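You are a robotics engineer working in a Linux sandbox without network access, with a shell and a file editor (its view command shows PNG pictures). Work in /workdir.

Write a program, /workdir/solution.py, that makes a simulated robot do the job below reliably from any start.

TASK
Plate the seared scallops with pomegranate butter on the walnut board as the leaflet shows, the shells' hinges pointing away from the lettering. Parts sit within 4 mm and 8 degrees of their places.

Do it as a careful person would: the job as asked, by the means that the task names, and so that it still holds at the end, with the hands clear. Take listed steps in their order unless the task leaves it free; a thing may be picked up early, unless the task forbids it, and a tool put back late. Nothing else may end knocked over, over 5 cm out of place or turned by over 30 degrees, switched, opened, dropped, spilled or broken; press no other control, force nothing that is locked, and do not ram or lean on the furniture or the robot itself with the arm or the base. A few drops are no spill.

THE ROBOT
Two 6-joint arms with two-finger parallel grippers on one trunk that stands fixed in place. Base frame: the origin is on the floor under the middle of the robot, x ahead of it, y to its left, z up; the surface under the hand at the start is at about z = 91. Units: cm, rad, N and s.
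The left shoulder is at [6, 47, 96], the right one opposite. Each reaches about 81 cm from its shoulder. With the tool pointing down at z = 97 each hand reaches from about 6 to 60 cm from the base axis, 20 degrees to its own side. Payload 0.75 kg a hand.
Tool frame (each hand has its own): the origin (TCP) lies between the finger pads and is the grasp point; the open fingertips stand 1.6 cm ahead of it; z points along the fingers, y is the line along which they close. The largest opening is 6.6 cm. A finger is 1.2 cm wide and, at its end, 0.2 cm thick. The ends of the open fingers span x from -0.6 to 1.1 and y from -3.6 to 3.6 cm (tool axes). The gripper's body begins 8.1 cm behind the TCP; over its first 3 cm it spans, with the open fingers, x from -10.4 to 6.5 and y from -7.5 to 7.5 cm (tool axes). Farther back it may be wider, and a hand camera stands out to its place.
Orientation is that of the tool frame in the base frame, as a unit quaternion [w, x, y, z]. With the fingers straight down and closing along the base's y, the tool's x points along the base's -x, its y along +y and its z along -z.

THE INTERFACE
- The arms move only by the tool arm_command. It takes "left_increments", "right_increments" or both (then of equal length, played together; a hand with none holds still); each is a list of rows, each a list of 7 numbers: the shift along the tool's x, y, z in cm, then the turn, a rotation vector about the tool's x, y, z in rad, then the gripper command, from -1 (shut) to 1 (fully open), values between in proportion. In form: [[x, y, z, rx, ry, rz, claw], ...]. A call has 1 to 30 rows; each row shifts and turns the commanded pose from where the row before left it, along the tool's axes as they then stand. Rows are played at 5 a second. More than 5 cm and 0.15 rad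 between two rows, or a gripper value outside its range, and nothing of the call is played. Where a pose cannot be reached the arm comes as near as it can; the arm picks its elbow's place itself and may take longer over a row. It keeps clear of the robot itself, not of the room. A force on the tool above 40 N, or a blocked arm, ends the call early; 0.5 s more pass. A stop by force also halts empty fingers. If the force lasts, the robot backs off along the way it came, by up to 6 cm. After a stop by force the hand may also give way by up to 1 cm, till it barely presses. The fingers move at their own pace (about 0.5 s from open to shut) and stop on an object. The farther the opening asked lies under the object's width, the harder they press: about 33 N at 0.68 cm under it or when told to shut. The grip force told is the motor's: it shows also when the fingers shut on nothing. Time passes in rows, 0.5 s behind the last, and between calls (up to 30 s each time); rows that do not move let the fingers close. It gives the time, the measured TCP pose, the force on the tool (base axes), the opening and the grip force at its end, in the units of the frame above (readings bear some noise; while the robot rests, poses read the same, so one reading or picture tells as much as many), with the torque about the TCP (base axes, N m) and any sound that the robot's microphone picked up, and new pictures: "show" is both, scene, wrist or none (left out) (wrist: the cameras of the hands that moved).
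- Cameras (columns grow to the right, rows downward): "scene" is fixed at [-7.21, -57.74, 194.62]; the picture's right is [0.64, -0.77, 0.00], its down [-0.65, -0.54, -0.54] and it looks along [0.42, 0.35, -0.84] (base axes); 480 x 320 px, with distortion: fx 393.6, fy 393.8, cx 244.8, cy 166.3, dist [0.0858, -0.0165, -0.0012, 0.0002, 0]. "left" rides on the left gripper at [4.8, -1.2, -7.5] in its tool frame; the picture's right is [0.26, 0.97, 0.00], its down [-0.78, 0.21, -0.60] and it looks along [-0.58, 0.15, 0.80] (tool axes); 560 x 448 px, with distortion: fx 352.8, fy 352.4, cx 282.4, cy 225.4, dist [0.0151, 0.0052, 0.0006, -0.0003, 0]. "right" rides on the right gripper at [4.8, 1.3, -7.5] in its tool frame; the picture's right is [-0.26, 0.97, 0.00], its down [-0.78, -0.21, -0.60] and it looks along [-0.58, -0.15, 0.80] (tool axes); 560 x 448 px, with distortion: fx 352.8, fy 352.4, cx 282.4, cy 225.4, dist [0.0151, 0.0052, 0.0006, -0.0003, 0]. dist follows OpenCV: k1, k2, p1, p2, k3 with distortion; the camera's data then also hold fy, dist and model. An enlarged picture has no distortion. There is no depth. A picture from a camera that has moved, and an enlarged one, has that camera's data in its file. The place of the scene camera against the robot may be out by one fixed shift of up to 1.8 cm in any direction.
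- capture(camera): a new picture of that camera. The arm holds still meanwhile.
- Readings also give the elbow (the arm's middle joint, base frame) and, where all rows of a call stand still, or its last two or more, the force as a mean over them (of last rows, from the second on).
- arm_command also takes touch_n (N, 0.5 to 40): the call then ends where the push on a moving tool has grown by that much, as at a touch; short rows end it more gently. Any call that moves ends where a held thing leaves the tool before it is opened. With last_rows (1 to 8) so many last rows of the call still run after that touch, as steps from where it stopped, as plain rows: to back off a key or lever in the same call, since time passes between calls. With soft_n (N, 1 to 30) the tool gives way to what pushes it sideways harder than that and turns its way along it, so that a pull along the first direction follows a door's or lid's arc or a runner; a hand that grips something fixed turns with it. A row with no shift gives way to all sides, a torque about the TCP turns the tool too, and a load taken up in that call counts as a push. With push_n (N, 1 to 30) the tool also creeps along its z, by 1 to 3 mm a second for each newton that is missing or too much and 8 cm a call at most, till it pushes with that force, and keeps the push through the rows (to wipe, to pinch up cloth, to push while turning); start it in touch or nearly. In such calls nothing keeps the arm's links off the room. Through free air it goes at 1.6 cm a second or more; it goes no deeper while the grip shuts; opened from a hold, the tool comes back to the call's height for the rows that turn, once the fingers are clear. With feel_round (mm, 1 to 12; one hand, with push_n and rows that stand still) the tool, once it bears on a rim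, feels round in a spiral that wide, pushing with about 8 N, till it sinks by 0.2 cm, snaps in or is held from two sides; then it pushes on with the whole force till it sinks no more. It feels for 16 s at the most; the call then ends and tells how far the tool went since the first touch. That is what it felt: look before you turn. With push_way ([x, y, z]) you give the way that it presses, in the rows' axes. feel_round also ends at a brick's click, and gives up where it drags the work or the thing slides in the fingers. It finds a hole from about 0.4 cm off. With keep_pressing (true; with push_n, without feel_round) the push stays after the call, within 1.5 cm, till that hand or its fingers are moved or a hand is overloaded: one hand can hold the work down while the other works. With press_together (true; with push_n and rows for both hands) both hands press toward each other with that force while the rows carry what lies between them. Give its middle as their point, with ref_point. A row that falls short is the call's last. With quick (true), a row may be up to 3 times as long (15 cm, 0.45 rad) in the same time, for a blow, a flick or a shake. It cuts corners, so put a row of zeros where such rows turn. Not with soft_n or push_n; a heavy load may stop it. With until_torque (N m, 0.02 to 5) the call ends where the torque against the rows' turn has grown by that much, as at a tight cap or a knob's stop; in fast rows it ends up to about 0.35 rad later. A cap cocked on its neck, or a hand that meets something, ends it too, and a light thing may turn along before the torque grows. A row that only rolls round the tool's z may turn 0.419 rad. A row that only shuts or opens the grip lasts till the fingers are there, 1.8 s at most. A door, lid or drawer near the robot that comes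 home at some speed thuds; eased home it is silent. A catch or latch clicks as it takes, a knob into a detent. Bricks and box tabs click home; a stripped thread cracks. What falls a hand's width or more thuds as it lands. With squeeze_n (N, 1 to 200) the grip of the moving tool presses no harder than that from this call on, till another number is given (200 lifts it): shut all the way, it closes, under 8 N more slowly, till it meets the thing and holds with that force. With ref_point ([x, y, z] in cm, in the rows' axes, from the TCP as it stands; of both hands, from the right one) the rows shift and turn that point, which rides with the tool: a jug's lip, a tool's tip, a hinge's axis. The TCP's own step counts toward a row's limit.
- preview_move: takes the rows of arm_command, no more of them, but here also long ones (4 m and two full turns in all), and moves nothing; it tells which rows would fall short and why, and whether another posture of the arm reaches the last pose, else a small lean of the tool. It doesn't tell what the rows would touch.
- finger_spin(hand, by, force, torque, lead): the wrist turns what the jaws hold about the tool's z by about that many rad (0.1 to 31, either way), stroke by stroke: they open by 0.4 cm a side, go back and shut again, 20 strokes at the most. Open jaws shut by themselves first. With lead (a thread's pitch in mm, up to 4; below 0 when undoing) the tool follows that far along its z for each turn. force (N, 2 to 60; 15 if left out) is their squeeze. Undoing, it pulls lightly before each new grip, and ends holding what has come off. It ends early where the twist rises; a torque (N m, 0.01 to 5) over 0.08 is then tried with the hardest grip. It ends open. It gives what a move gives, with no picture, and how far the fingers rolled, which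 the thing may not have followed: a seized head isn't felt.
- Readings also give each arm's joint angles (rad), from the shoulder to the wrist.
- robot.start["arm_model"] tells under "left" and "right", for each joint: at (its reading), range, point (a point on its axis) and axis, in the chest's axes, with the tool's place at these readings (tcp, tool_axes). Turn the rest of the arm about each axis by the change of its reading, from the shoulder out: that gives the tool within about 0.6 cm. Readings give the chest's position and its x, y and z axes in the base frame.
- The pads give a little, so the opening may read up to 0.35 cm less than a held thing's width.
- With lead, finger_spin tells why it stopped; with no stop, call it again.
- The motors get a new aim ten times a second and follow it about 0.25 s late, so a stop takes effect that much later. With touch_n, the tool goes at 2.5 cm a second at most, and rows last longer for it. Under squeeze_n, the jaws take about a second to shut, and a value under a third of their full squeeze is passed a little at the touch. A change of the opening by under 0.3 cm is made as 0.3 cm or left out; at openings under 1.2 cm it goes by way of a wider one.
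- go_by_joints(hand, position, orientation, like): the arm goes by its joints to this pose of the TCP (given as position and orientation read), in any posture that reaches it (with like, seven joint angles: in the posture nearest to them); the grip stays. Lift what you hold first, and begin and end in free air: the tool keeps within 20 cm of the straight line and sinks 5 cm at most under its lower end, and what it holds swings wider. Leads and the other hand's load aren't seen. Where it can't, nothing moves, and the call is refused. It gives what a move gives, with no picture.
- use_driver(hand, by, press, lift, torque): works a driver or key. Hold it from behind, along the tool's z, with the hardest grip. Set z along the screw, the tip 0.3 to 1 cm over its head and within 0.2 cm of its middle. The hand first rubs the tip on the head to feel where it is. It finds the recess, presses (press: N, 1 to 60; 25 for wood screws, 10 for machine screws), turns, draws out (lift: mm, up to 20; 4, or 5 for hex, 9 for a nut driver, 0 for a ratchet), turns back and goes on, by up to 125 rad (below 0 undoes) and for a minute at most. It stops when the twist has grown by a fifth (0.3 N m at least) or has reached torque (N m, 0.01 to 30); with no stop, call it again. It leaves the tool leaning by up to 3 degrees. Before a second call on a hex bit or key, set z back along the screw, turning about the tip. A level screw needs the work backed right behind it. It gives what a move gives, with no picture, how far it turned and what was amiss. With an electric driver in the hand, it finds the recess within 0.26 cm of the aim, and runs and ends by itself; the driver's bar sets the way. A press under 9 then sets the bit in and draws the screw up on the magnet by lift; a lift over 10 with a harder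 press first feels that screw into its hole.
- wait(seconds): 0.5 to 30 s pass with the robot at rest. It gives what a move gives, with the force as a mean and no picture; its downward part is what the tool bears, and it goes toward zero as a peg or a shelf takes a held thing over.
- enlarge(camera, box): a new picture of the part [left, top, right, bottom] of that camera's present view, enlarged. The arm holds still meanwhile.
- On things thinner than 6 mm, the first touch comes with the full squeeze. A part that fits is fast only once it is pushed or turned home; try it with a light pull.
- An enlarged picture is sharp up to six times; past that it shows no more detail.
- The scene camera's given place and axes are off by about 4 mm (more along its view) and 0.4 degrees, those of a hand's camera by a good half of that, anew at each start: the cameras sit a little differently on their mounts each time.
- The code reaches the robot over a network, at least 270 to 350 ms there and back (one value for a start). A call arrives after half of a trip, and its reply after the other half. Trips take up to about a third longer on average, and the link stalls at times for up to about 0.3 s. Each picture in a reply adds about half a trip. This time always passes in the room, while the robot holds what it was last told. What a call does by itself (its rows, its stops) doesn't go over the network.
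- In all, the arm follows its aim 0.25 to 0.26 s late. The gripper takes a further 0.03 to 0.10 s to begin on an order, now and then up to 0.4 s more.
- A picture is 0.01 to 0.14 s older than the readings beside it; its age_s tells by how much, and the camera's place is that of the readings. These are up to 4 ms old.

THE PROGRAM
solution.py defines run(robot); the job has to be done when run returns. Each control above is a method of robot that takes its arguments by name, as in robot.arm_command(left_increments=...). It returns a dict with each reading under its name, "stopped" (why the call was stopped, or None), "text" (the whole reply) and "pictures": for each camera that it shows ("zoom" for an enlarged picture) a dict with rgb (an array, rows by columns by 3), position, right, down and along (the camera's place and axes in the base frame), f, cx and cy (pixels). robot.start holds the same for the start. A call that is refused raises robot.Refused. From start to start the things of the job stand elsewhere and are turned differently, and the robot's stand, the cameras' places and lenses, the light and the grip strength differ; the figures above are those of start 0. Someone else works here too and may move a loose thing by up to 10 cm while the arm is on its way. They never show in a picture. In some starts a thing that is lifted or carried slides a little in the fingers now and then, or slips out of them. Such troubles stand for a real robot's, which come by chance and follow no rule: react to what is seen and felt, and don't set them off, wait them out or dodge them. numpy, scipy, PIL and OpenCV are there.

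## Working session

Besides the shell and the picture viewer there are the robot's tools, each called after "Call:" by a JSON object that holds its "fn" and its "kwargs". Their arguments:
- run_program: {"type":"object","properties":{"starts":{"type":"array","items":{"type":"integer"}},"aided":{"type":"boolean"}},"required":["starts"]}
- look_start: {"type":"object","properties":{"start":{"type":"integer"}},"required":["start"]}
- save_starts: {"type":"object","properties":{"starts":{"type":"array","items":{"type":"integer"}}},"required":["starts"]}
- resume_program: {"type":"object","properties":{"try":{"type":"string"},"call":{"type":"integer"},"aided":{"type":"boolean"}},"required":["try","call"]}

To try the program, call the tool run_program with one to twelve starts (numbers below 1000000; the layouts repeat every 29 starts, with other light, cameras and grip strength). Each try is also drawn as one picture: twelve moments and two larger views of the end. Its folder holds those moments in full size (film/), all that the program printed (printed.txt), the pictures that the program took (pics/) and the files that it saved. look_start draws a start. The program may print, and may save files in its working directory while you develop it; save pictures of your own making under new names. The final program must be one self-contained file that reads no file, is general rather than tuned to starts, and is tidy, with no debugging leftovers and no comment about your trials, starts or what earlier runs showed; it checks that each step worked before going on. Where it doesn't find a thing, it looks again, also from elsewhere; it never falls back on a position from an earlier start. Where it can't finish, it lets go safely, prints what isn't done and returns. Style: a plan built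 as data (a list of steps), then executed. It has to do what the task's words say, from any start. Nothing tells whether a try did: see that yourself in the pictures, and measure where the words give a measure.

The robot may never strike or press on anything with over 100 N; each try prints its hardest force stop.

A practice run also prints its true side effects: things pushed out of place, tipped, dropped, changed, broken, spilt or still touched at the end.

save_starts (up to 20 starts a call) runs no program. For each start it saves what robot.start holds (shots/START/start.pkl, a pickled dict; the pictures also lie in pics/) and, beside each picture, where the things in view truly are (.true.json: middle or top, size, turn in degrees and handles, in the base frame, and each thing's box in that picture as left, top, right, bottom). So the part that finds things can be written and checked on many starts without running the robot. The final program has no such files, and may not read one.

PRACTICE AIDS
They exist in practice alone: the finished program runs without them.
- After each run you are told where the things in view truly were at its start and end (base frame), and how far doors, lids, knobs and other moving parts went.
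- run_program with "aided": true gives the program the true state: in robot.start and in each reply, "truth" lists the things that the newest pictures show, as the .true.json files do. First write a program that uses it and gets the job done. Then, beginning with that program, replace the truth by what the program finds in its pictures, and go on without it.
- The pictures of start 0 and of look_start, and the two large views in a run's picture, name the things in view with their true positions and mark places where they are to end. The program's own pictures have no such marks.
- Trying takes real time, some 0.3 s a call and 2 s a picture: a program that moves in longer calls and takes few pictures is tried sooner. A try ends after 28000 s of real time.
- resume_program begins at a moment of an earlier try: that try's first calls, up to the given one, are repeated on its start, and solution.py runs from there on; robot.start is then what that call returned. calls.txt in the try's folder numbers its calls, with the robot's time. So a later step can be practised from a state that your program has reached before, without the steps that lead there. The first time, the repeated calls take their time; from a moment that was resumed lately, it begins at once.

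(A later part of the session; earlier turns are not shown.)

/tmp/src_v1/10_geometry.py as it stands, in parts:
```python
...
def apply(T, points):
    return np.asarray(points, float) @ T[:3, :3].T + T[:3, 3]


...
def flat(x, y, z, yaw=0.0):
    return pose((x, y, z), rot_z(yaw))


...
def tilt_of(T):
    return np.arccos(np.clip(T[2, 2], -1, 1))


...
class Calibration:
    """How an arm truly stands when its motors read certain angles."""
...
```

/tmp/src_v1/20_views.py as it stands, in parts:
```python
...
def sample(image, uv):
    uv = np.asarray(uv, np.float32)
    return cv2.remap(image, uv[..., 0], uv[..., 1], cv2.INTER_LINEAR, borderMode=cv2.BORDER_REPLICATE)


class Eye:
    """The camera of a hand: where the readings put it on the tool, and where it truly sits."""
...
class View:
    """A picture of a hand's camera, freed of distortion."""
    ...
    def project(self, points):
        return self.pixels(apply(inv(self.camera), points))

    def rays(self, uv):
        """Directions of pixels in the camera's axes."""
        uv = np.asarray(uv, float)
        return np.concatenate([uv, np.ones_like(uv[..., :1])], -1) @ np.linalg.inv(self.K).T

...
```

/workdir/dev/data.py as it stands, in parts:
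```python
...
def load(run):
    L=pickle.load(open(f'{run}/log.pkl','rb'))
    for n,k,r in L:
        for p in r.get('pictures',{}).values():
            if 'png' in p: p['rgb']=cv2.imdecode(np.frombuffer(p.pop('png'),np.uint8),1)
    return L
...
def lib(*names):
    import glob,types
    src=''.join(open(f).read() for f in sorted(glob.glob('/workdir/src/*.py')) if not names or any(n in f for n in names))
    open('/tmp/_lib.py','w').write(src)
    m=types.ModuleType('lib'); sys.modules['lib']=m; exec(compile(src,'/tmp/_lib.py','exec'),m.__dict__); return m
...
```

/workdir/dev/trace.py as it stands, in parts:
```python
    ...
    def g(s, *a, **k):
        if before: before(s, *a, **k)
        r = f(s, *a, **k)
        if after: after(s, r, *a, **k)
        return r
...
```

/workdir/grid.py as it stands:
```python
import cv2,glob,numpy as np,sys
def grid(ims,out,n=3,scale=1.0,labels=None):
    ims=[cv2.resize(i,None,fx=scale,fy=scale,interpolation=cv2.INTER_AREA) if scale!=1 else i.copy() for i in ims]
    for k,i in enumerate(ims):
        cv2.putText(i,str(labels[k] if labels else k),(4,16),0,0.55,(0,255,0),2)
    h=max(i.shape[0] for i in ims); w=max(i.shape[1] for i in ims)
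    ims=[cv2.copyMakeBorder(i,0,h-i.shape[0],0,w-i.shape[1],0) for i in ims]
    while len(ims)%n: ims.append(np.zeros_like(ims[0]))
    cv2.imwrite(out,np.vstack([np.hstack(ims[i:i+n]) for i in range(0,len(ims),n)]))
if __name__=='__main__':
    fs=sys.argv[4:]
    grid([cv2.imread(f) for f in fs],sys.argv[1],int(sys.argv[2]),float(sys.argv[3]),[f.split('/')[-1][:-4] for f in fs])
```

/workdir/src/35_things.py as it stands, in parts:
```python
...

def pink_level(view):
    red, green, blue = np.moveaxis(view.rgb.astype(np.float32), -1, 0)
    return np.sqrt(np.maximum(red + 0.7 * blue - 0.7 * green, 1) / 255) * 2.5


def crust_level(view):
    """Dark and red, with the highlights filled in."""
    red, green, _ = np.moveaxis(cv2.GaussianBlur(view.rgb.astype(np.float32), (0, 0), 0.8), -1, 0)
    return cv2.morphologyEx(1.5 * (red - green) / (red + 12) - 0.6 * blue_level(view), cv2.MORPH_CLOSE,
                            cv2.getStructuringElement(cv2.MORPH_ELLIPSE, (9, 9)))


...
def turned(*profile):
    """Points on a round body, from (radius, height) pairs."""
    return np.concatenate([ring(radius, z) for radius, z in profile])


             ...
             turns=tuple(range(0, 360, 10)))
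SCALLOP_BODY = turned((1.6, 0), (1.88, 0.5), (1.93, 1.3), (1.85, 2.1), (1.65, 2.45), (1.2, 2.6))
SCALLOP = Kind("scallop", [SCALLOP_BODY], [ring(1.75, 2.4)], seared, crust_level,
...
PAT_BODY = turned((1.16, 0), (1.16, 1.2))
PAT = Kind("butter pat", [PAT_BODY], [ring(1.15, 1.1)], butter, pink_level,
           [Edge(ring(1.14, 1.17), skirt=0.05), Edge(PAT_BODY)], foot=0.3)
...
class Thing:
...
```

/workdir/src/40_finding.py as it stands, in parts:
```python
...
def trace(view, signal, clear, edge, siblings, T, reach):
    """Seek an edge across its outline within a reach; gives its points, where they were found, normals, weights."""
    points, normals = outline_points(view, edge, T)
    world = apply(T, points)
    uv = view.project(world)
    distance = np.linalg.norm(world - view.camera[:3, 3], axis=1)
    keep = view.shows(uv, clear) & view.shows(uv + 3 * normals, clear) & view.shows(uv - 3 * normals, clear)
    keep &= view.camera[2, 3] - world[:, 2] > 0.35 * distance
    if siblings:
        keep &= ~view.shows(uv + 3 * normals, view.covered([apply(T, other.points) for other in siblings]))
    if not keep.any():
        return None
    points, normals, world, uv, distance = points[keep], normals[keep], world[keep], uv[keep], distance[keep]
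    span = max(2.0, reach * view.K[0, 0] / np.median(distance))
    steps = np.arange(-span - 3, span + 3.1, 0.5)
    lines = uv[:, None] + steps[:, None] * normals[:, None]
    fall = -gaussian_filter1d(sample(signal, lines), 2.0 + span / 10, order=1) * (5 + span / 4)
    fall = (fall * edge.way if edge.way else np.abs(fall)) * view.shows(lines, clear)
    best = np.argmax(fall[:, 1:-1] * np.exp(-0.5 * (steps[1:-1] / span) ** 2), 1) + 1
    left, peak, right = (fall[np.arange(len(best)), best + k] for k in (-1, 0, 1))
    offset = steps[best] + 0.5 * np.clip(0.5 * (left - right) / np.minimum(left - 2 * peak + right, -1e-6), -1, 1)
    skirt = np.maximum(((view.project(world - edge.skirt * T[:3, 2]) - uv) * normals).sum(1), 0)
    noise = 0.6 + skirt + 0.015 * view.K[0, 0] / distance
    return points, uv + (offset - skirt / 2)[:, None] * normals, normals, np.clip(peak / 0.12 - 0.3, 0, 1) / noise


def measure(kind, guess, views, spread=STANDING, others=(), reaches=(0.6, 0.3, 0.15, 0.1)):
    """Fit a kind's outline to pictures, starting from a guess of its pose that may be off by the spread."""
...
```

```bash
cd /workdir && cut -c1-170 runs/017_start8/printed.txt | sed -n '14,175p'
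```

```text
[50] STEP shell shell 1
[50] carry shell left cost 1.5 last at [46.8 41.8 94.1] span 39 h 29 t 22 -> at [47.9 28.3 95.5] span 43 h 0 t 22
    fit14 aim shell at [43.27 39.85 91.03] d [0.  0.3 0. ] r [0.  0.  0.1] tilt 0.0 share 0.87 n 62 like 0.96
[58]   sink: miss before 0.5 at height 6.1; err [-0.   0.3 -1.1]
[59] fingers 0 -> 3.68 19.4
    fit15 feel_for shell at [43.45 39.79 94.33] d [-0.8  0.1  1. ] r [ 0.2 -0.1  0.4] tilt 4.9 share 0.84 n 45 like 0.80
    fit16 feel_for shell at [43.85 28.2  93.71] d [-0.5 -0.2  0.1] r [ 0.3 -0.7 -0.2] tilt 2.7 share 0.89 n 47 like 0.92
    fit17 aim board at [43.31 14.02 91.01] d [ 2.5 -0.   0. ] r [ 0. -0. -0.] tilt 0.0 share 1.00 n 11 like 0.89
[72]   sink: miss before 0.2 at height 7.5; err [ 1.2 -0.2 -1.8]
    fit18 inspect board at [43.09 14.07 91.  ] d [ 0.3  0.5 -0. ] r [-0.   0.   0.1] tilt 0.0 share 0.84 n 121 like 0.82
    fit19 inspect shell at [43.82 28.31 92.47] d [-1.6  0.   2.4] r [-0.8  0.9 -0.4] tilt 0.4 share 0.98 n 222 like 0.99
[78] inspect shell [ 0.5 -0.1  0.7] [ 0.  -0.3]
  TRUE shell 1 shell off mm [0.1 1.3] foot/top [1.4 3.8] yaw 0.0 tilt 0
[78] STEP shell shell 2
[78] carry shell left cost 1.1 last at [45.4 61.4 94.1] span 38 h 35 t 22 -> at [47.8 19.6 95.5] span 47 h 0 t 22
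    fit20 aim shell at [42.04 59.04 91.02] d [-0.1  0.2  0.1] r [-0.1  0.1  0. ] tilt 0.1 share 0.81 n 62 like 0.92
[87]   sink: miss before 0.5 at height 4.8; err [ 0.2  0.2 -0.8]
[88] fingers 0 -> 3.68 19.3
    fit21 feel_for shell at [42.14 58.99 94.34] d [-0.8  0.7  1.1] r [0.4 0.2 0.4] tilt 4.4 share 0.83 n 47 like 0.77
    fit22 feel_for shell at [43.8  19.53 93.67] d [-0.6 -0.2  0.2] r [ 0.2 -0.7  0.1] tilt 2.5 share 0.91 n 46 like 0.89
    fit23 aim board at [43.09 14.07 91.  ] d [0. 0. 0.] r [0. 0. 0.] tilt 0.0 share 0.00 n 0 like 0.93
[98]   sink: miss before 0.2 at height 7.8; err [-0.9  0.6  1.6]
    fit24 inspect board at [43.1  14.08 91.  ] d [ 0.1  0.1 -0. ] r [ 0. -0.  0.] tilt 0.0 share 0.94 n 65 like 0.93
    fit25 inspect shell at [43.72 19.69 92.47] d [ 1.3 -0.7  1.6] r [-1.4  1.7 -1.2] tilt 0.7 share 0.99 n 225 like 0.99
[105] inspect shell [-0.2  0.   0.7] [ 0.  -1.3]
  TRUE shell 2 shell off mm [-1.2  1.3] foot/top [1.4 3.8] yaw -2.0 tilt 0
[105] STEP shell shell 3
[105] carry shell left cost 1.1 last at [33.6 43.9 94.1] span 26 h 18 t 22 -> at [47.7 10.9 95.5] span 52 h 0 t 22
    fit26 aim shell at [29.79 42.67 91.03] d [0.4 0.6 0.1] r [-0.  -0.  -0.2] tilt 0.0 share 0.86 n 63 like 0.86
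[117]   sink: miss before 0.7 at height 6.4; err [-0.1  0.   1.1]
[118] fingers 0 -> 3.68 19.0
    fit27 feel_for shell at [30.18 42.52 94.44] d [-0.9  0.   0.9] r [-0.1 -0.3  0.6] tilt 8.4 share 0.65 n 48 like 0.71
    fit28 feel_for shell at [43.65 10.95 93.53] d [-0.5 -0.1  0.2] r [ 0.4 -0.6 -0.3] tilt 1.7 share 0.91 n 45 like 0.77
    fit29 aim board at [43.1  14.08 91.  ] d [0. 0. 0.] r [0. 0. 0.] tilt 0.0 share 0.00 n 0 like 0.91
[131]   sink: miss before 0.3 at height 7.9; err [ 0.  -0.5  0.7]
    fit30 inspect board at [43.06 14.07 91.  ] d [-0.4 -0.1 -0. ] r [ 0. -0.  0.] tilt 0.0 share 0.94 n 81 like 0.94
    fit31 inspect shell at [43.67 10.87 92.48] d [0.  0.1 0.1] r [-1.1  1.8 -0.2] tilt 0.6 share 0.98 n 230 like 0.98
[138] inspect shell [0.5 0.8 0.7] [ 0.  -0.2]
  TRUE shell 3 shell off mm [-0.4  1.3] foot/top [1.4 3.8] yaw -1.0 tilt 0
[138] STEP scallop shell 1
[138] carry scallop left cost 0.5 last at [28.4 28.7 94.4] span 30 h -35 t 12 -> at [43.9 28.3 96.6] span 43 h -36 t 12
    fit32 aim scallop at [28.51 28.67 91.46] d [ 1.9 -1.1  0.5] r [ 0. -0.  0.] tilt 0.0 share 0.57 n 46 like 0.84
[147]   sink: miss before 0.5 at height 6.7; err [-0.4 -0.2 -0.5]
[148] fingers 0 -> 3.71 3.0
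    fit33 feel_for scallop at [29.   28.47 95.32] d [ 3.6 -0.8  1.2] r [-0.  -0.5  0. ] tilt 7.3 share 0.56 n 25 like 0.72
    fit34 feel_for scallop at [43.85 28.35 94.76] d [-1.8  0.1 -0. ] r [-0.  -0.2  0. ] tilt 1.6 share 0.76 n 25 like 0.87
    fit35 aim shell at [43.87 28.28 92.47] d [ 0.7 -0.4  0. ] r [-0.   0.1  0.9] tilt 0.1 share 1.00 n 57 like 0.71
[163]   sink: miss before 1.0 at height 3.1; err [ 0.6 -0.4  1.5]
    fit36 inspect board at [43.12 14.03 91.  ] d [ 0.6 -0.4 -0. ] r [ 0.   0.  -0.1] tilt 0.0 share 0.88 n 203 like 0.85
    fit37 inspect scallop at [43.61 28.36 93.71] d [-2.5  0.5  0.3] r [-2.6  2.6  0. ] tilt 3.5 share 0.71 n 96 like 0.86
[169] inspect scallop [-1.2 -1.5  1.3] [ 0.  90.2]
  TRUE shell 1 shell off mm [0.1 1.3] foot/top [1.4 3.8] yaw 0.0 tilt 0
  TRUE shell 1 scallop off mm [-0.9 -0.8] foot/top [2.5 5.1] yaw 0.0 tilt 0
[169] STEP scallop shell 2
[169] carry scallop left cost 0.5 last at [28.4 21.5 94.4] span 34 h -54 t 12 -> at [43.8 19.6 96.6] span 47 h -45 t 12
    fit38 aim scallop at [28.47 21.38 91.42] d [ 0.7 -1.5  0.2] r [-0.  0. -0.] tilt 0.0 share 0.57 n 46 like 0.71
[179]   sink: miss before 0.2 at height 7.4; err [-0.2  0.4 -0.8]
[180] fingers 0 -> 3.74 4.6
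    fit39 feel_for scallop at [28.64 21.22 95.2 ] d [-0.1  0.6 -0.3] r [ 0.2 -0.1 -0. ] tilt 6.1 share 0.52 n 25 like 0.57
    fit40 feel_for scallop at [43.85 19.75 94.65] d [-0.  -0.  -0.1] r [ 0.2 -0.  -0. ] tilt 1.2 share 0.60 n 25 like 0.87
    fit41 aim shell at [43.8  19.67 92.46] d [ 0.6 -0.2 -0. ] r [ 0.   0.1 -0.4] tilt 0.1 share 1.00 n 55 like 0.69
[195]   sink: miss before 0.7 at height 2.3; err [ 0.2 -0.2  1.1]
    fit42 inspect board at [43.09 14.05 91.  ] d [-0.3  0.2  0. ] r [0.  0.  0.1] tilt 0.0 share 0.91 n 138 like 0.87
    fit43 inspect scallop at [43.77 19.89 93.76] d [0.  2.8 1.3] r [-0.7 -3.1  0. ] tilt 3.1 share 0.67 n 99 like 0.89
[202] inspect scallop [-2.5 -0.8  1.9] [ 0.  98.9]
  TRUE shell 2 scallop off mm [-3.1  0.2] foot/top [2.5 5.1] yaw 79.0 tilt 0
  TRUE shell 2 shell off mm [-1.2  1.3] foot/top [1.4 3.8] yaw -2.0 tilt 0
[202] carry scallop left cost 4.4 last at [43.7 19.9 96.7] span 46 h -36 t 12 -> at [43.8 19.6 96.6] span 47 h -45 t 12
    fit44 aim scallop at [43.66 19.82 93.74] d [-0.1 -0.9 -0.1] r [ 0. -0. -0.] tilt 0.0 share 0.50 n 46 like 0.89
[213]   sink: miss before 1.0 at height 5.6; err [-0.6 -0.3 -0.9]
[214] fingers 0 -> 3.68 3.8
    fit45 feel_for scallop at [43.75 19.73 97.27] d [ 0.9 -1.2  0. ] r [ 0.2  0.1 -0. ] tilt 4.2 share 0.76 n 25 like 0.87
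    fit46 feel_for scallop at [43.81 19.81 94.63] d [-1.   0.7 -0.5] r [ 0.1  0.2 -0. ] tilt 1.4 share 0.58 n 26 like 0.85
    fit47 aim shell at [43.78 19.65 92.45] d [ 0.3 -0.4 -0.2] r [ 0.1  0.1 -0.2] tilt 0.1 share 0.98 n 62 like 0.46
[225]   sink: miss before 0.4 at height 3.3; err [ 0.7 -0.3  1.1]
    fit48 inspect board at [43.09 14.05 91.  ] d [-0.  0. -0.] r [0. 0. 0.] tilt 0.0 share 0.88 n 139 like 0.87
    fit49 inspect scallop at [43.94 19.79 93.73] d [1.2 1.8 0.7] r [ 2.1 -2.7  0. ] tilt 3.9 share 0.69 n 99 like 0.89
[232] inspect scallop [-0.6  0.8  1.6] [ 0.  89.8]
  TRUE shell 2 scallop off mm [-1.1  2.2] foot/top [2.5 5.1] yaw 70.0 tilt 0
  TRUE shell 2 shell off mm [-1.2  1.3] foot/top [1.4 3.8] yaw -2.0 tilt 0
[232] STEP scallop shell 3
[232] carry scallop left cost 0.5 last at [28.4 14.2 94.4] span 39 h -54 t 12 -> at [43.7 10.8 96.6] span 52 h -45 t 12
    fit50 aim scallop at [28.48 14.23 91.46] d [ 1.  -0.7  0.5] r [-0. -0.  0.] tilt 0.0 share 0.54 n 46 like 0.69
[240]   sink: miss before 0.7 at height 6.3; err [-0.4  0.5 -0.4]
[241] fingers 0 -> 3.68 4.8
    fit51 feel_for scallop at [28.87 14.01 95.04] d [ 2.  -0.8  1. ] r [-0.2 -0.2  0. ] tilt 5.3 share 0.60 n 25 like 0.58
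    fit52 feel_for scallop at [43.88 10.91 94.87] d [-0.2  0.   0.1] r [-0.1 -0.1 -0. ] tilt 2.1 share 0.72 n 25 like 0.83
    fit53 aim shell at [43.76 10.83 92.47] d [ 0.6 -0.4 -0.1] r [0.  0.  0.1] tilt 0.0 share 0.98 n 56 like 0.76
[254]   sink: miss before 0.2 at height 2.8; err [-0.7  0.2 -0.4]
    fit54 inspect board at [43.09 14.05 91.  ] d [0. 0. 0.] r [-0.  -0.  -0.1] tilt 0.0 share 0.92 n 181 like 0.98
    fit55 inspect scallop at [43.48 10.99 93.7 ] d [-1.5  1.   1.5] r [-1.2  0.7  0. ] tilt 1.5 share 0.68 n 96 like 0.89
[260] inspect scallop [-1.4 -1.7  1.2] [ 0.  99.1]
  TRUE shell 3 shell off mm [-0.4  1.3] foot/top [1.4 3.8] yaw -1.0 tilt 0
  TRUE shell 3 scallop off mm [-1.3 -1.8] foot/top [2.5 5.1] yaw 148.0 tilt 0
[260] STEP butter pat shell 1
[260] carry butter pat left cost 0.9 last at [24.8 -1.3 92.9] span 54 h -9 t 0 -> at [44.  28.3 98.2] span 47 h -27 t 0
    fit56 aim butter pat at [24.45 -1.22 91.03] d [-0.1 -0.1  0.2] r [ 0.  -0.1 -0. ] tilt 0.1 share 0.68 n 77 like 0.98
[271]   sink: miss before 0.8 at height 6.7; err [-0.   1.5 -1.6]
[272] fingers 0 -> 2.24 3.6
    fit57 feel_for butter pat at [24.55 -1.32 94.64] d [-0.1  1.7  0.4] r [ 0.  -0.5  0. ] tilt 4.2 share 0.79 n 43 like 0.72
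    fit58 feel_for butter pat at [43.83 28.44 97.58] d [0.4 0.4 0.2] r [-0.3 -0.7  0. ] tilt 2.8 share 0.42 n 43 like 0.96
    fit59 aim scallop at [43.8  28.4  93.71] d [ 1.2 -0.5  0. ] r [ 0. -0.  0.] tilt 0.0 share 1.00 n 23 like 0.85
[282]   sink: miss before 0.4 at height 5.2; err [-0.4  0.6 -0. ]
    fit60 inspect board at [43.1 14.1 91. ] d [ 0.1  0.4 -0.1] r [ 0. -0. -0.] tilt 0.0 share 0.88 n 250 like 0.84
    fit61 inspect butter pat at [43.77 28.38 96.13] d [ 0.3 -0.6 -1.1] r [-3.4  0.4  0. ] tilt 3.8 share 0.71 n 154 like 1.00
[288] inspect butter pat [-0.2  0.  -1.8] [ 0.  72.1]
  TRUE shell 1 shell off mm [0.1 1.3] foot/top [1.4 3.8] yaw 0.0 tilt 0
  TRUE shell 1 scallop off mm [-0.9 -0.8] foot/top [2.5 5.1] yaw 0.0 tilt 0
  TRUE shell 1 pat off mm [-0.9  1.2] foot/top [5.1 6.3] yaw 204.0 tilt 0
[288] STEP butter pat shell 2
[288] carry butter pat left cost 3.3 last at [ 36.8 -15.2  93. ] span 58 h -62 t 38 -> at [43.5 19.9 98.4] span 38 h -36 t 38
    fit62 aim butter pat at [ 37.08 -15.62  90.94] d [ 1.1 -1.2 -0.3] r [0.1 0.1 0. ] tilt 0.1 share 0.81 n 77 like 0.89
[298]   sink: miss before 0.5 at height 5.7; err [-0.1 -0.1 -0.8]
[299] fingers 0 -> 2.21 2.9
    fit63 feel_for butter pat at [ 37.09 -15.78  93.67] d [-1.3 -1.2  0.3] r [0.4 0.3 0. ] tilt 1.2 share 0.29 n 24 like 0.78
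    fit64 feel_for butter pat at [ 37.3  -15.7   99.29] d [ 0.6 -0.3  0.2] r [0. 0. 0.] tilt 6.6 share 0.38 n 16 like 0.66
    fit65 feel_for butter pat at [ 37.28 -15.63  92.22] d [ 0.8 -0.7  0.4] r [ 0.1  0.2 -0. ] tilt 0.8 share 0.42 n 26 like 0.89
[315]   sink: miss before 1.2 at height 2.5; err [-0.5 -0.9  2.1]
[316] TROUBLE the butter pat is not where it was
[318] find again butter pat
    fit66 find_again butter pat at [ 36.95 -15.42  91.  ] d [ 1.5 -0.2 -0.1] r [ 2.3 -3.2  0. ] tilt 4.0 share 0.82 n 231 like 0.99
    fit67 find_again butter pat at [ 36.95 -15.42  91.  ] d [ 1.5 -0.2 -0.1] r [ 2.3 -3.2  0. ] tilt 4.0 share 0.82 n 231 like 0.99
[333] found [ 36.9 -15.5  91. ]
[333] carry butter pat left cost 3.3 last at [ 36.7 -15.1  93.1] span 58 h -62 t 38 -> at [43.5 19.9 98.4] span 38 h -36 t 38
    fit68 aim butter pat at [ 36.97 -15.5   90.97] d [ 0.7 -0.4 -0.3] r [ 0.1  0.1 -0. ] tilt 0.2 share 0.77 n 77 like 0.90
[349]   sink: miss before 0.3 at height 6.2; err [-0.3 -0.1  0.2]
[350] fingers 0 -> 2.27 1.5
    fit69 feel_for butter pat at [ 37.05 -15.75  93.51] d [-0.5 -2.2  0.7] r [ 0.6  0.3 -0. ] tilt 0.9 share 0.46 n 24 like 0.79
    fit70 feel_for butter pat at [43.63 20.29 97.25] d [-2.7  3.7 -1.1] r [ 0.4  0.1 -0. ] tilt 1.4 share 0.69 n 29 like 0.73
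    fit71 aim scallop at [43.71 19.71 93.71] d [-1.1 -0.1 -0.2] r [0. 0. 0.] tilt 0.0 share 0.76 n 29 like 0.76
[364]   sink: miss before 0.3 at height 4.1; err [-0.2 -0.1  1.1]
    fit72 inspect board at [43.08 14.06 91.  ] d [-0.2 -0.4  0. ] r [-0.  -0.   0.1] tilt 0.0 share 0.90 n 145 like 0.88
    fit73 inspect butter pat at [43.9  19.77 96.25] d [ 1.7  1.2 -1.8] r [ 6.1 -7.1  0. ] tilt 9.3 share 0.71 n 154 like 0.99
[371] inspect butter pat [ 0.   0.1 -0.9] [  0.  116.6]
  TRUE shell 2 scallop off mm [-1.1  2.2] foot/top [2.5 5.1] yaw 70.0 tilt 0
  TRUE shell 2 pat off mm [-1.1  1.2] foot/top [5.1 6.3] yaw -53.0 tilt 0
  TRUE shell 2 shell off mm [-1.2  1.3] foot/top [1.4 3.8] yaw -2.0 tilt 0
[371] STEP butter pat shell 3
[371] carry butter pat left cost 1.7 last at [34.2 -0.5 93.5] span 52 h -31 t 9 -> at [43.4 11.2 98.4] span 46 h -45 t 29
    fit74 aim butter pat at [33.56 -0.57 91.52] d [ 0.4 -0.  -0.1] r [ 0.   0.1 -0. ] tilt 23.7 share 0.71 n 77 like 0.99
[380]   sink: miss before 0.4 at height 5.2; err [ 0.5 -0.4  0.9]
[381] fingers 0 -> 2.24 4.2
    fit75 feel_for butter pat at [33.98 -0.77 94.87] d [ 3.7 -1.4  1.3] r [-0.8 -1.9  0. ] tilt 20.1 share 0.70 n 46 like 0.96
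    fit76 feel_for butter pat at [43.73 11.05 97.57] d [-0.4  0.3  0.4] r [-0.5 -1.1  0. ] tilt 2.9 share 0.80 n 46 like 0.87
    fit77 aim scallop at [43.51 11.06 93.69] d [ 0.1  0.2 -0.1] r [0. 0. 0.] tilt 0.0 share 0.97 n 30 like 0.84
[399]   sink: miss before 1.4 at height 2.5; err [-0.  -0.   1.5]
    fit78 inspect board at [43.05 14.03 91.  ] d [-0.3 -0.3 -0. ] r [-0.  0. -0.] tilt 0.0 share 0.97 n 64 like 0.98
    fit79 inspect butter pat at [43.44 11.15 96.21] d [-1.3  1.3 -1.2] r [-1.  -1.4 -0. ] tilt 2.8 share 0.73 n 154 like 1.00
[406] inspect butter pat [-2.1 -1.5 -0.9] [ 0.  81.6]
  TRUE shell 3 pat off mm [-2.3 -1.8] foot/top [5.1 6.3] yaw 63.0 tilt 0
  TRUE shell 3 shell off mm [-0.4  1.3] foot/top [1.4 3.8] yaw -1.0 tilt 0
  TRUE shell 3 scallop off mm [-1.3 -1.8] foot/top [2.5 5.1] yaw 148.0 tilt 0
[406] STEP jelly cup jelly cup
[406] carry jelly cup right cost 2.3 last at [ 45.8 -13.7  95. ] span 48 h -18 t 38 -> at [44.9  3.1 96.4] span 53 h 53 t 38
    fit80 aim jelly cup at [ 46.22 -13.87  90.98] d [ 0.8 -0.4 -0. ] r [-0.  -0.1 -0. ] tilt 0.1 share 1.00 n 118 like 0.74
[418]   sink: miss before 0.5 at height 6.8; err [0.4 0.3 0.2]
[419] fingers 0 -> 4.35 5.2
    fit81 feel_for jelly cup at [ 46.39 -13.79  94.04] d [ 0.7 -0.5  0.5] r [0.2 0.7 0. ] tilt 3.1 share 0.97 n 29 like 0.23
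    fit82 feel_for jelly cup at [45.26  3.28 93.72] d [-0.2 -0.   0. ] r [-0. -0. -0.] tilt 1.4 share 0.83 n 24 like 0.16
    fit83 aim board at [43.05 14.03 91.  ] d [0. 0. 0.] r [0. 0. 0.] tilt 0.0 share 0.00 n 0 like 0.98
[434]   sink: miss before 1.5 at height 7.2; err [ 0.  -0.4 -0.3]
    fit84 inspect board at [43.09 14.   91.  ] d [ 0.4 -0.3  0. ] r [-0. -0. -0.] tilt 0.0 share 0.87 n 194 like 0.93
```

View /workdir/runs/017_start8/film.png

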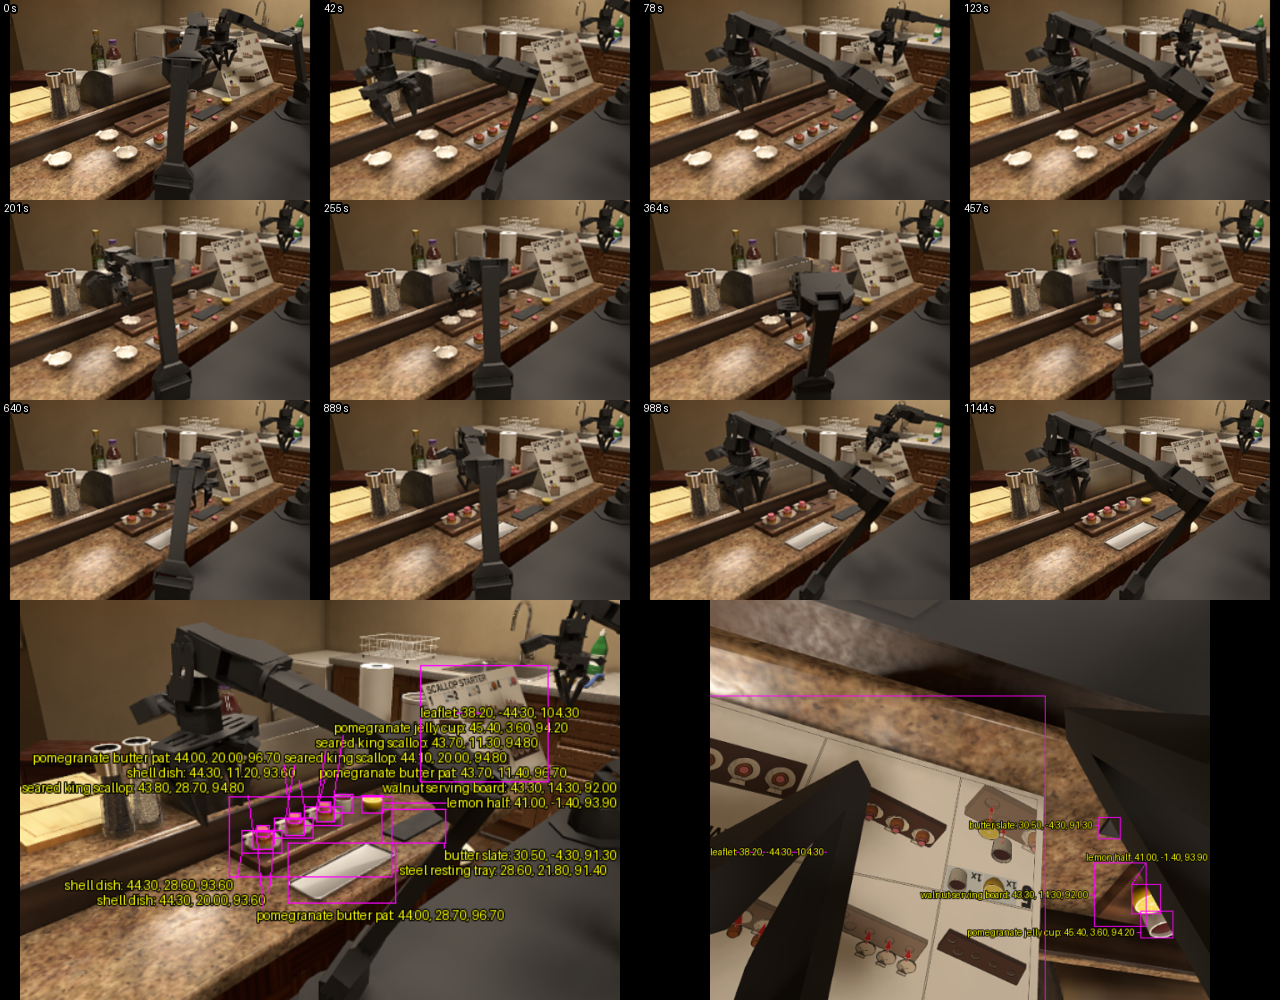

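```bash
cd /workdir && f=runs/017_start8/fits; python3 grid.py view/a.png 3 0.85 $f/063_0* $f/064_0* $f/070_0* $f/058_0* $f/081_0* $f/087_0*
cat > dev/refit.py <<'E'
import sys; sys.path.insert(0,'/workdir/dev')
from data import *
class Rec:
    def __init__(s,S,run):
        s.S=S; s.L=pickle.load(open(run+'/log.pkl','rb')); s.F={f['n']:f for f in pickle.load(open(run+'/fits.pkl','rb'))}; s.kinds={k.name:k for k in S.KINDS}
    def view(s,call,hand,eye):
        S=s.S; r=dict(s.L[call][2]); p=dict(r['pictures'][hand]); p['rgb']=cv2.imdecode(np.frombuffer(p['png'],np.uint8),1)
        j=call
        while hand+'_width' not in s.L[j][2] or s.L[j][0]=='capture': j-=1
        e=S.Eye.__new__(S.Eye); e.hand=hand; e.mount,e.seat,v,e.counter=eye; e.calibration=S.Calibration(hand,v)
        return S.View(e,{**s.L[j][2],'pictures':{hand:p}})
    def args(s,n):
        f=s.F[n]; return s.kinds[f['kind']],f['guess'],[s.view(c,h,f['eyes'][h]) for c,h in f['views']],f['spread'],[s.S.Thing(s.kinds[k],T) for k,T in f['others']],*f['rest']
    def truth(s,n):
        out=[]
        for c,h in s.F[n]['views']: out+=s.L[c][2].get('truth',[])
        return out
E
cat > dev/scal.py <<'E'
from refit import *
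S=lib('10_','20_','35_','40_'); R=Rec(S,sys.argv[1]); rows=[]
gauge=np.array([-0.22,-0.25,0])
for n,f in R.F.items():
    if f['kind']!='scallop' or f['who']=='feel_for': continue
    k,g,V,sp,O,*rest=R.args(n)
    T=[t for t in R.truth(n) if 'scallop' in t['name']]; t=min(T,key=lambda t:np.linalg.norm(np.array(t['centre'])[:2]-g[:2,3]))
    P=S.flat(*(np.array(t['centre'])+gauge-[0,0,1.3]))
    fit=S.measure(k,P,V,np.full(6,1e-5),O,(0.25,))
    for v,p,fo,no,w in getattr(fit,'traces',[]):
        W=S.apply(P,p); d=np.linalg.norm(W-v.camera[:3,3],axis=1); gap=((fo-v.project(W))*no).sum(1)*d/v.K[0,0]
        r0=v.rays(v.project(W)); r1=v.rays(v.project(W)+no[:,::-1]*[1,-1]); N=np.cross(r0,r1)@v.camera[:3,:3].T; N/=np.linalg.norm(N,axis=1)[:,None]; N*=np.sign((N[:,:2]*p[:,:2]).sum(1))[:,None]
        rows+=list(np.c_[np.degrees(np.arcsin(N[:,2])),gap*10,w][w>0.1])
rows=np.array(rows)
for a in range(-40,70,10):
    m=rows[(rows[:,0]>=a)&(rows[:,0]<a+10)]
    if len(m): print(a,len(m),np.percentile(m[:,1],[25,50,75]))
E
cd dev; python3 scal.py ../runs/017_start8
```

```text
-10 164 [-1.54 -0.86 -0.39]
0 358 [-0.55  0.14  0.58]
10 179 [0.34 0.69 1.1 ]
20 211 [0.57 1.16 1.6 ]
30 89 [0.77 1.25 1.55]
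40 50 [0.94 1.48 1.8 ]
50 24 [-1.01 -0.41  0.91]
60 18 [-1.47 -0.89 -0.27]
```

View /workdir/view/a.png

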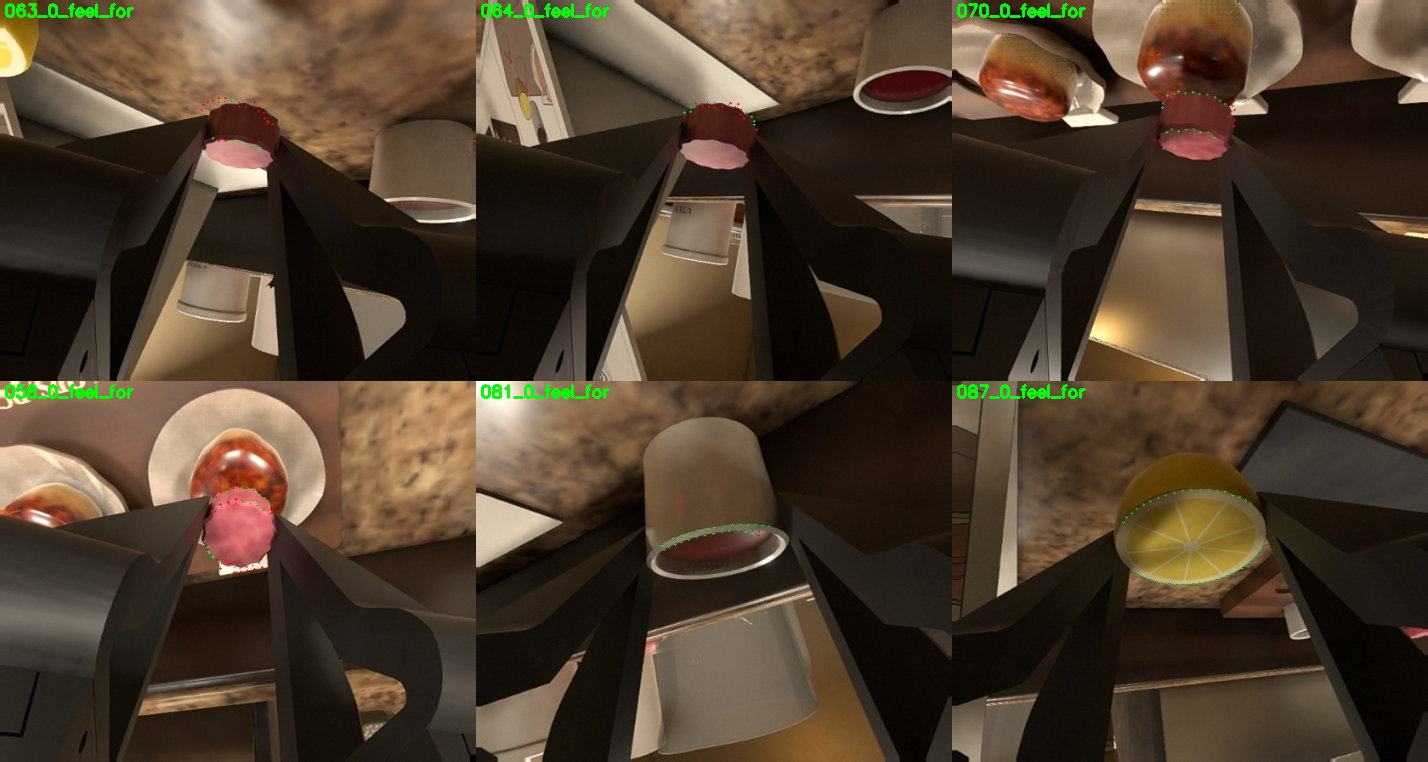

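```bash
cd /workdir && cat > dev/ed.py <<'E'
def sub(f,a,b,c=1):
    f='/workdir/'+f; s=open(f).read(); assert a in s,(f,a); open(f,'w').write(s.replace(a,b,c))
def between(f,a,b,new):
    f='/workdir/'+f; s=open(f).read(); i=s.index(a); j=s.index(b,i) if b else len(s); open(f,'w').write(s[:i]+new+s[j:])
G,V,C,T,F,A,P,K=['src/'+x+'.py' for x in ('10_geometry','20_views','30_calibrate','35_things','40_finding','50_arm','60_planning','70_cook')]
E
cat > dev/cmp.py <<'E'
from refit import *
S=lib('10_','20_','35_','40_')
for run in sys.argv[2:]:
  R=Rec(S,run)
  for n,f in R.F.items():
    if f['kind'] not in sys.argv[1].split(','): continue
    a=R.args(n); fit=S.measure(*a); k=a[0]; top=[0,0,k.height*0.5]
    print(n,f['who'],f['kind'],'d old',((S.apply(f['pose'],top)-S.apply(a[1],top))*10).round(1),'new',((S.apply(fit.pose,top)-S.apply(a[1],top))*10).round(1),'tilt %.1f %.1f'%tuple(np.degrees([S.tilt_of(f['pose']),S.tilt_of(fit.pose)])),'share %.2f n %d'%(fit.share,fit.count))
E
cd dev; python3 - <<'E'
from ed import *
sub(T,'turned((1.6, 0), (1.88, 0.5), (1.93, 1.3), (1.85, 2.1), (1.65, 2.45), (1.2, 2.6))','turned((1.6, 0), (1.8, 0.5), (1.88, 1.3), (1.9, 2.0), (1.86, 2.35), (1.7, 2.55), (1.2, 2.6))')
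between(T,'def pink_level(','def crust_level','''def pink_levels(view):
    """Three ways in which butter stands out: pale, unlike green, and bluer than brown."""
    red, green, blue = np.moveaxis(cv2.GaussianBlur(view.rgb.astype(np.float32), (0, 0), 0.7), -1, 0)
    total = red + green + blue + 40
    return np.dstack([np.sqrt(np.maximum(red + 0.7 * blue - 0.7 * green, 1) / 255) * 2.5,
                      2.5 * (red + blue - 2 * green) / total, 4 * (blue - green) / total])


''')
sub(T,'butter, pink_level,','butter, pink_levels,')
sub(F,'world[:, 2] > 0.35 * distance','world[:, 2] > np.where(distance < 16, 0.1, 0.35) * distance')
sub(F,'''    fall = -gaussian_filter1d(sample(signal, lines), 2.0 + span / 10, order=1) * (5 + span / 4)
    fall = (fall * edge.way if edge.way else np.abs(fall)) * view''','''    fall = -gaussian_filter1d(np.atleast_3d(sample(signal, lines)), 2.0 + span / 10, axis=1, order=1) * (5 + span / 4)
    fall = (fall * edge.way if edge.way else np.abs(fall)).max(2) * view''')
E
python3 cmp.py "butter pat,scallop,jelly cup" ../runs/017_start8
```

```text
6 get_ready scallop d old [ 1.1 -0.3  0. ] new [ 0.7 -0.6 -0.1] tilt 0.0 0.0 share 0.77 n 173
7 get_ready scallop d old [ 2.  -0.7  0. ] new [ 1.5 -0.8 -0. ] tilt 0.0 0.0 share 0.82 n 136
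8 get_ready scallop d old [ 1.8 -0.9  0.1] new [ 1.6 -0.6 -0.1] tilt 0.0 0.0 share 0.78 n 176
9 get_ready butter pat d old [1.6 0.2 1.8] new [1.6 0.2 1.7] tilt 23.6 23.3 share 0.92 n 397
10 get_ready butter pat d old [ 1.8 -1.2 -3.3] new [ 1.6 -0.9 -3. ] tilt 2.9 1.7 share 0.97 n 555
11 get_ready butter pat d old [ 0.9  2.2 -2.9] new [ 0.8  2.1 -2.7] tilt 7.5 6.8 share 0.88 n 269
12 get_ready jelly cup d old [-2.6  1.7 -0.1] new [-2.6  1.7 -0.1] tilt 0.0 0.0 share 0.92 n 672
32 aim scallop d old [ 1.9 -1.1  0.5] new [ 0.9 -0.4  0.2] tilt 0.0 0.0 share 0.80 n 49
33 feel_for scallop d old [ 3.5 -0.7  1.2] new [2.3 0.5 0.8] tilt 7.3 7.2 share 0.55 n 31
34 feel_for scallop d old [-1.8  0.1 -0. ] new [-2.5  1.2 -0.4] tilt 1.6 1.4 share 0.85 n 27
37 inspect scallop d old [-1.9  1.1  0.2] new [-2.   1.  -2.4] tilt 3.5 3.1 share 0.72 n 102
38 aim scallop d old [ 0.7 -1.5  0.2] new [-0.2 -0.6 -0.1] tilt 0.0 0.1 share 0.79 n 48
39 feel_for scallop d old [-0.2  0.6 -0.3] new [-0.7  1.4 -1.2] tilt 6.1 6.1 share 0.62 n 29
40 feel_for scallop d old [-0.  -0.1 -0.1] new [-0.4  0.5 -1. ] tilt 1.2 1.3 share 0.71 n 28
43 inspect scallop d old [-0.7  2.9  1.3] new [-0.8  2.7 -1.1] tilt 3.1 1.8 share 0.68 n 113
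44 aim scallop d old [-0.1 -0.9 -0.1] new [-1.1 -0.3 -0.4] tilt 0.0 0.0 share 0.39 n 49
45 feel_for scallop d old [ 0.9 -1.2  0. ] new [-0.3 -0.  -0.4] tilt 4.2 4.4 share 0.75 n 28
46 feel_for scallop d old [-1.   0.7 -0.5] new [-1.8  1.1 -1.4] tilt 1.4 1.5 share 0.57 n 28
49 inspect scallop d old [0.6 1.3 0.6] new [ 0.6  1.3 -1.7] tilt 3.9 4.8 share 0.72 n 106
50 aim scallop d old [ 1.  -0.7  0.5] new [-0.2  0.6  0.1] tilt 0.0 0.0 share 0.76 n 49
51 feel_for scallop d old [ 1.9 -0.7  1. ] new [1.7 0.1 0.2] tilt 5.3 5.3 share 0.65 n 26
52 feel_for scallop d old [-0.2  0.1  0.1] new [-0.6  0.7 -0.7] tilt 2.1 1.9 share 0.74 n 27
55 inspect scallop d old [-1.3  1.3  1.5] new [-1.8  1.3 -0.8] tilt 1.5 3.5 share 0.66 n 103
56 aim butter pat d old [-0.1 -0.1  0.2] new [-0.1  0.   0.3] tilt 0.1 0.1 share 0.61 n 77
57 feel_for butter pat d old [-0.2  1.7  0.4] new [0.1 1.7 0.1] tilt 4.2 4.5 share 0.79 n 43
58 feel_for butter pat d old [0.3 0.5 0.2] new [ 0.1  0.1 -0.1] tilt 2.8 2.8 share 0.86 n 42
59 aim scallop d old [ 1.1 -0.5  0. ] new [ 0.3 -0.2 -0.1] tilt 0.0 0.0 share 0.81 n 26
61 inspect butter pat d old [ 0.3 -0.2 -1.1] new [ 0.3  0.  -0.3] tilt 3.8 3.9 share 0.73 n 154
62 aim butter pat d old [ 1.1 -1.2 -0.3] new [ 0.8 -0.6  0. ] tilt 0.1 0.1 share 0.81 n 77
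63 feel_for butter pat d old [-1.2 -1.3  0.3] new [ 0.9 -0.7  0.5] tilt 1.2 1.3 share 0.98 n 45
64 feel_for butter pat d old [ 0.6 -0.3  0.2] new [ 0.8 -0.3  0.8] tilt 6.6 6.6 share 0.93 n 46
65 feel_for butter pat d old [ 0.8 -0.7  0.4] new [ 0.4 -0.4  0.4] tilt 0.8 0.9 share 0.93 n 46
66 find_again butter pat d old [ 1.2 -0.4 -0.1] new [ 1.2 -0.4 -0.1] tilt 4.0 4.0 share 0.86 n 231
67 find_again butter pat d old [ 1.2 -0.4 -0.1] new [ 1.2 -0.4 -0.1] tilt 4.0 4.0 share 0.86 n 231
68 aim butter pat d old [ 0.7 -0.4 -0.3] new [ 0.4  0.2 -0.1] tilt 0.2 0.1 share 0.81 n 77
69 feel_for butter pat d old [-0.5 -2.3  0.7] new [ 1.2 -1.3  1.1] tilt 0.9 1.6 share 0.96 n 48
70 feel_for butter pat d old [-2.7  3.7 -1.1] new [-2.1  3.2 -1.5] tilt 1.4 0.9 share 0.92 n 48
71 aim scallop d old [-1.1 -0.1 -0.2] new [-2.6  1.1 -0.6] tilt 0.0 0.0 share 0.55 n 31
73 inspect butter pat d old [ 1.   0.6 -1.9] new [ 0.5  0.4 -2.1] tilt 9.3 2.1 share 0.75 n 154
74 aim butter pat d old [ 0.5 -0.  -0.1] new [ 0.5  0.  -0.1] tilt 23.7 23.7 share 0.74 n 77
75 feel_for butter pat d old [ 3.5 -1.3  1.3] new [ 3.4 -1.4  1.4] tilt 20.1 19.9 share 0.70 n 46
76 feel_for butter pat d old [-0.6  0.3  0.4] new [-0.6  0.3  0.4] tilt 2.9 3.0 share 0.83 n 46
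77 aim scallop d old [ 0.1  0.2 -0.1] new [-1.3  1.3 -0.6] tilt 0.0 0.0 share 0.56 n 34
79 inspect butter pat d old [-1.4  1.4 -1.2] new [-1.4  1.4 -1. ] tilt 2.8 2.9 share 0.79 n 154
80 aim jelly cup d old [ 0.8 -0.4 -0. ] new [ 0.8 -0.4 -0. ] tilt 0.1 0.1 share 1.00 n 118
81 feel_for jelly cup d old [ 0.9 -0.6  0.5] new [ 1.2 -0.2  0.9] tilt 3.1 3.3 share 0.96 n 90
82 feel_for jelly cup d old [-0.2  0.   0. ] new [-0.2  0.6  0.3] tilt 1.4 2.4 share 0.93 n 91
85 inspect jelly cup d old [-0.6 -1.1  2.3] new [-0.6 -1.1  2.3] tilt 0.0 0.0 share 0.98 n 236
```

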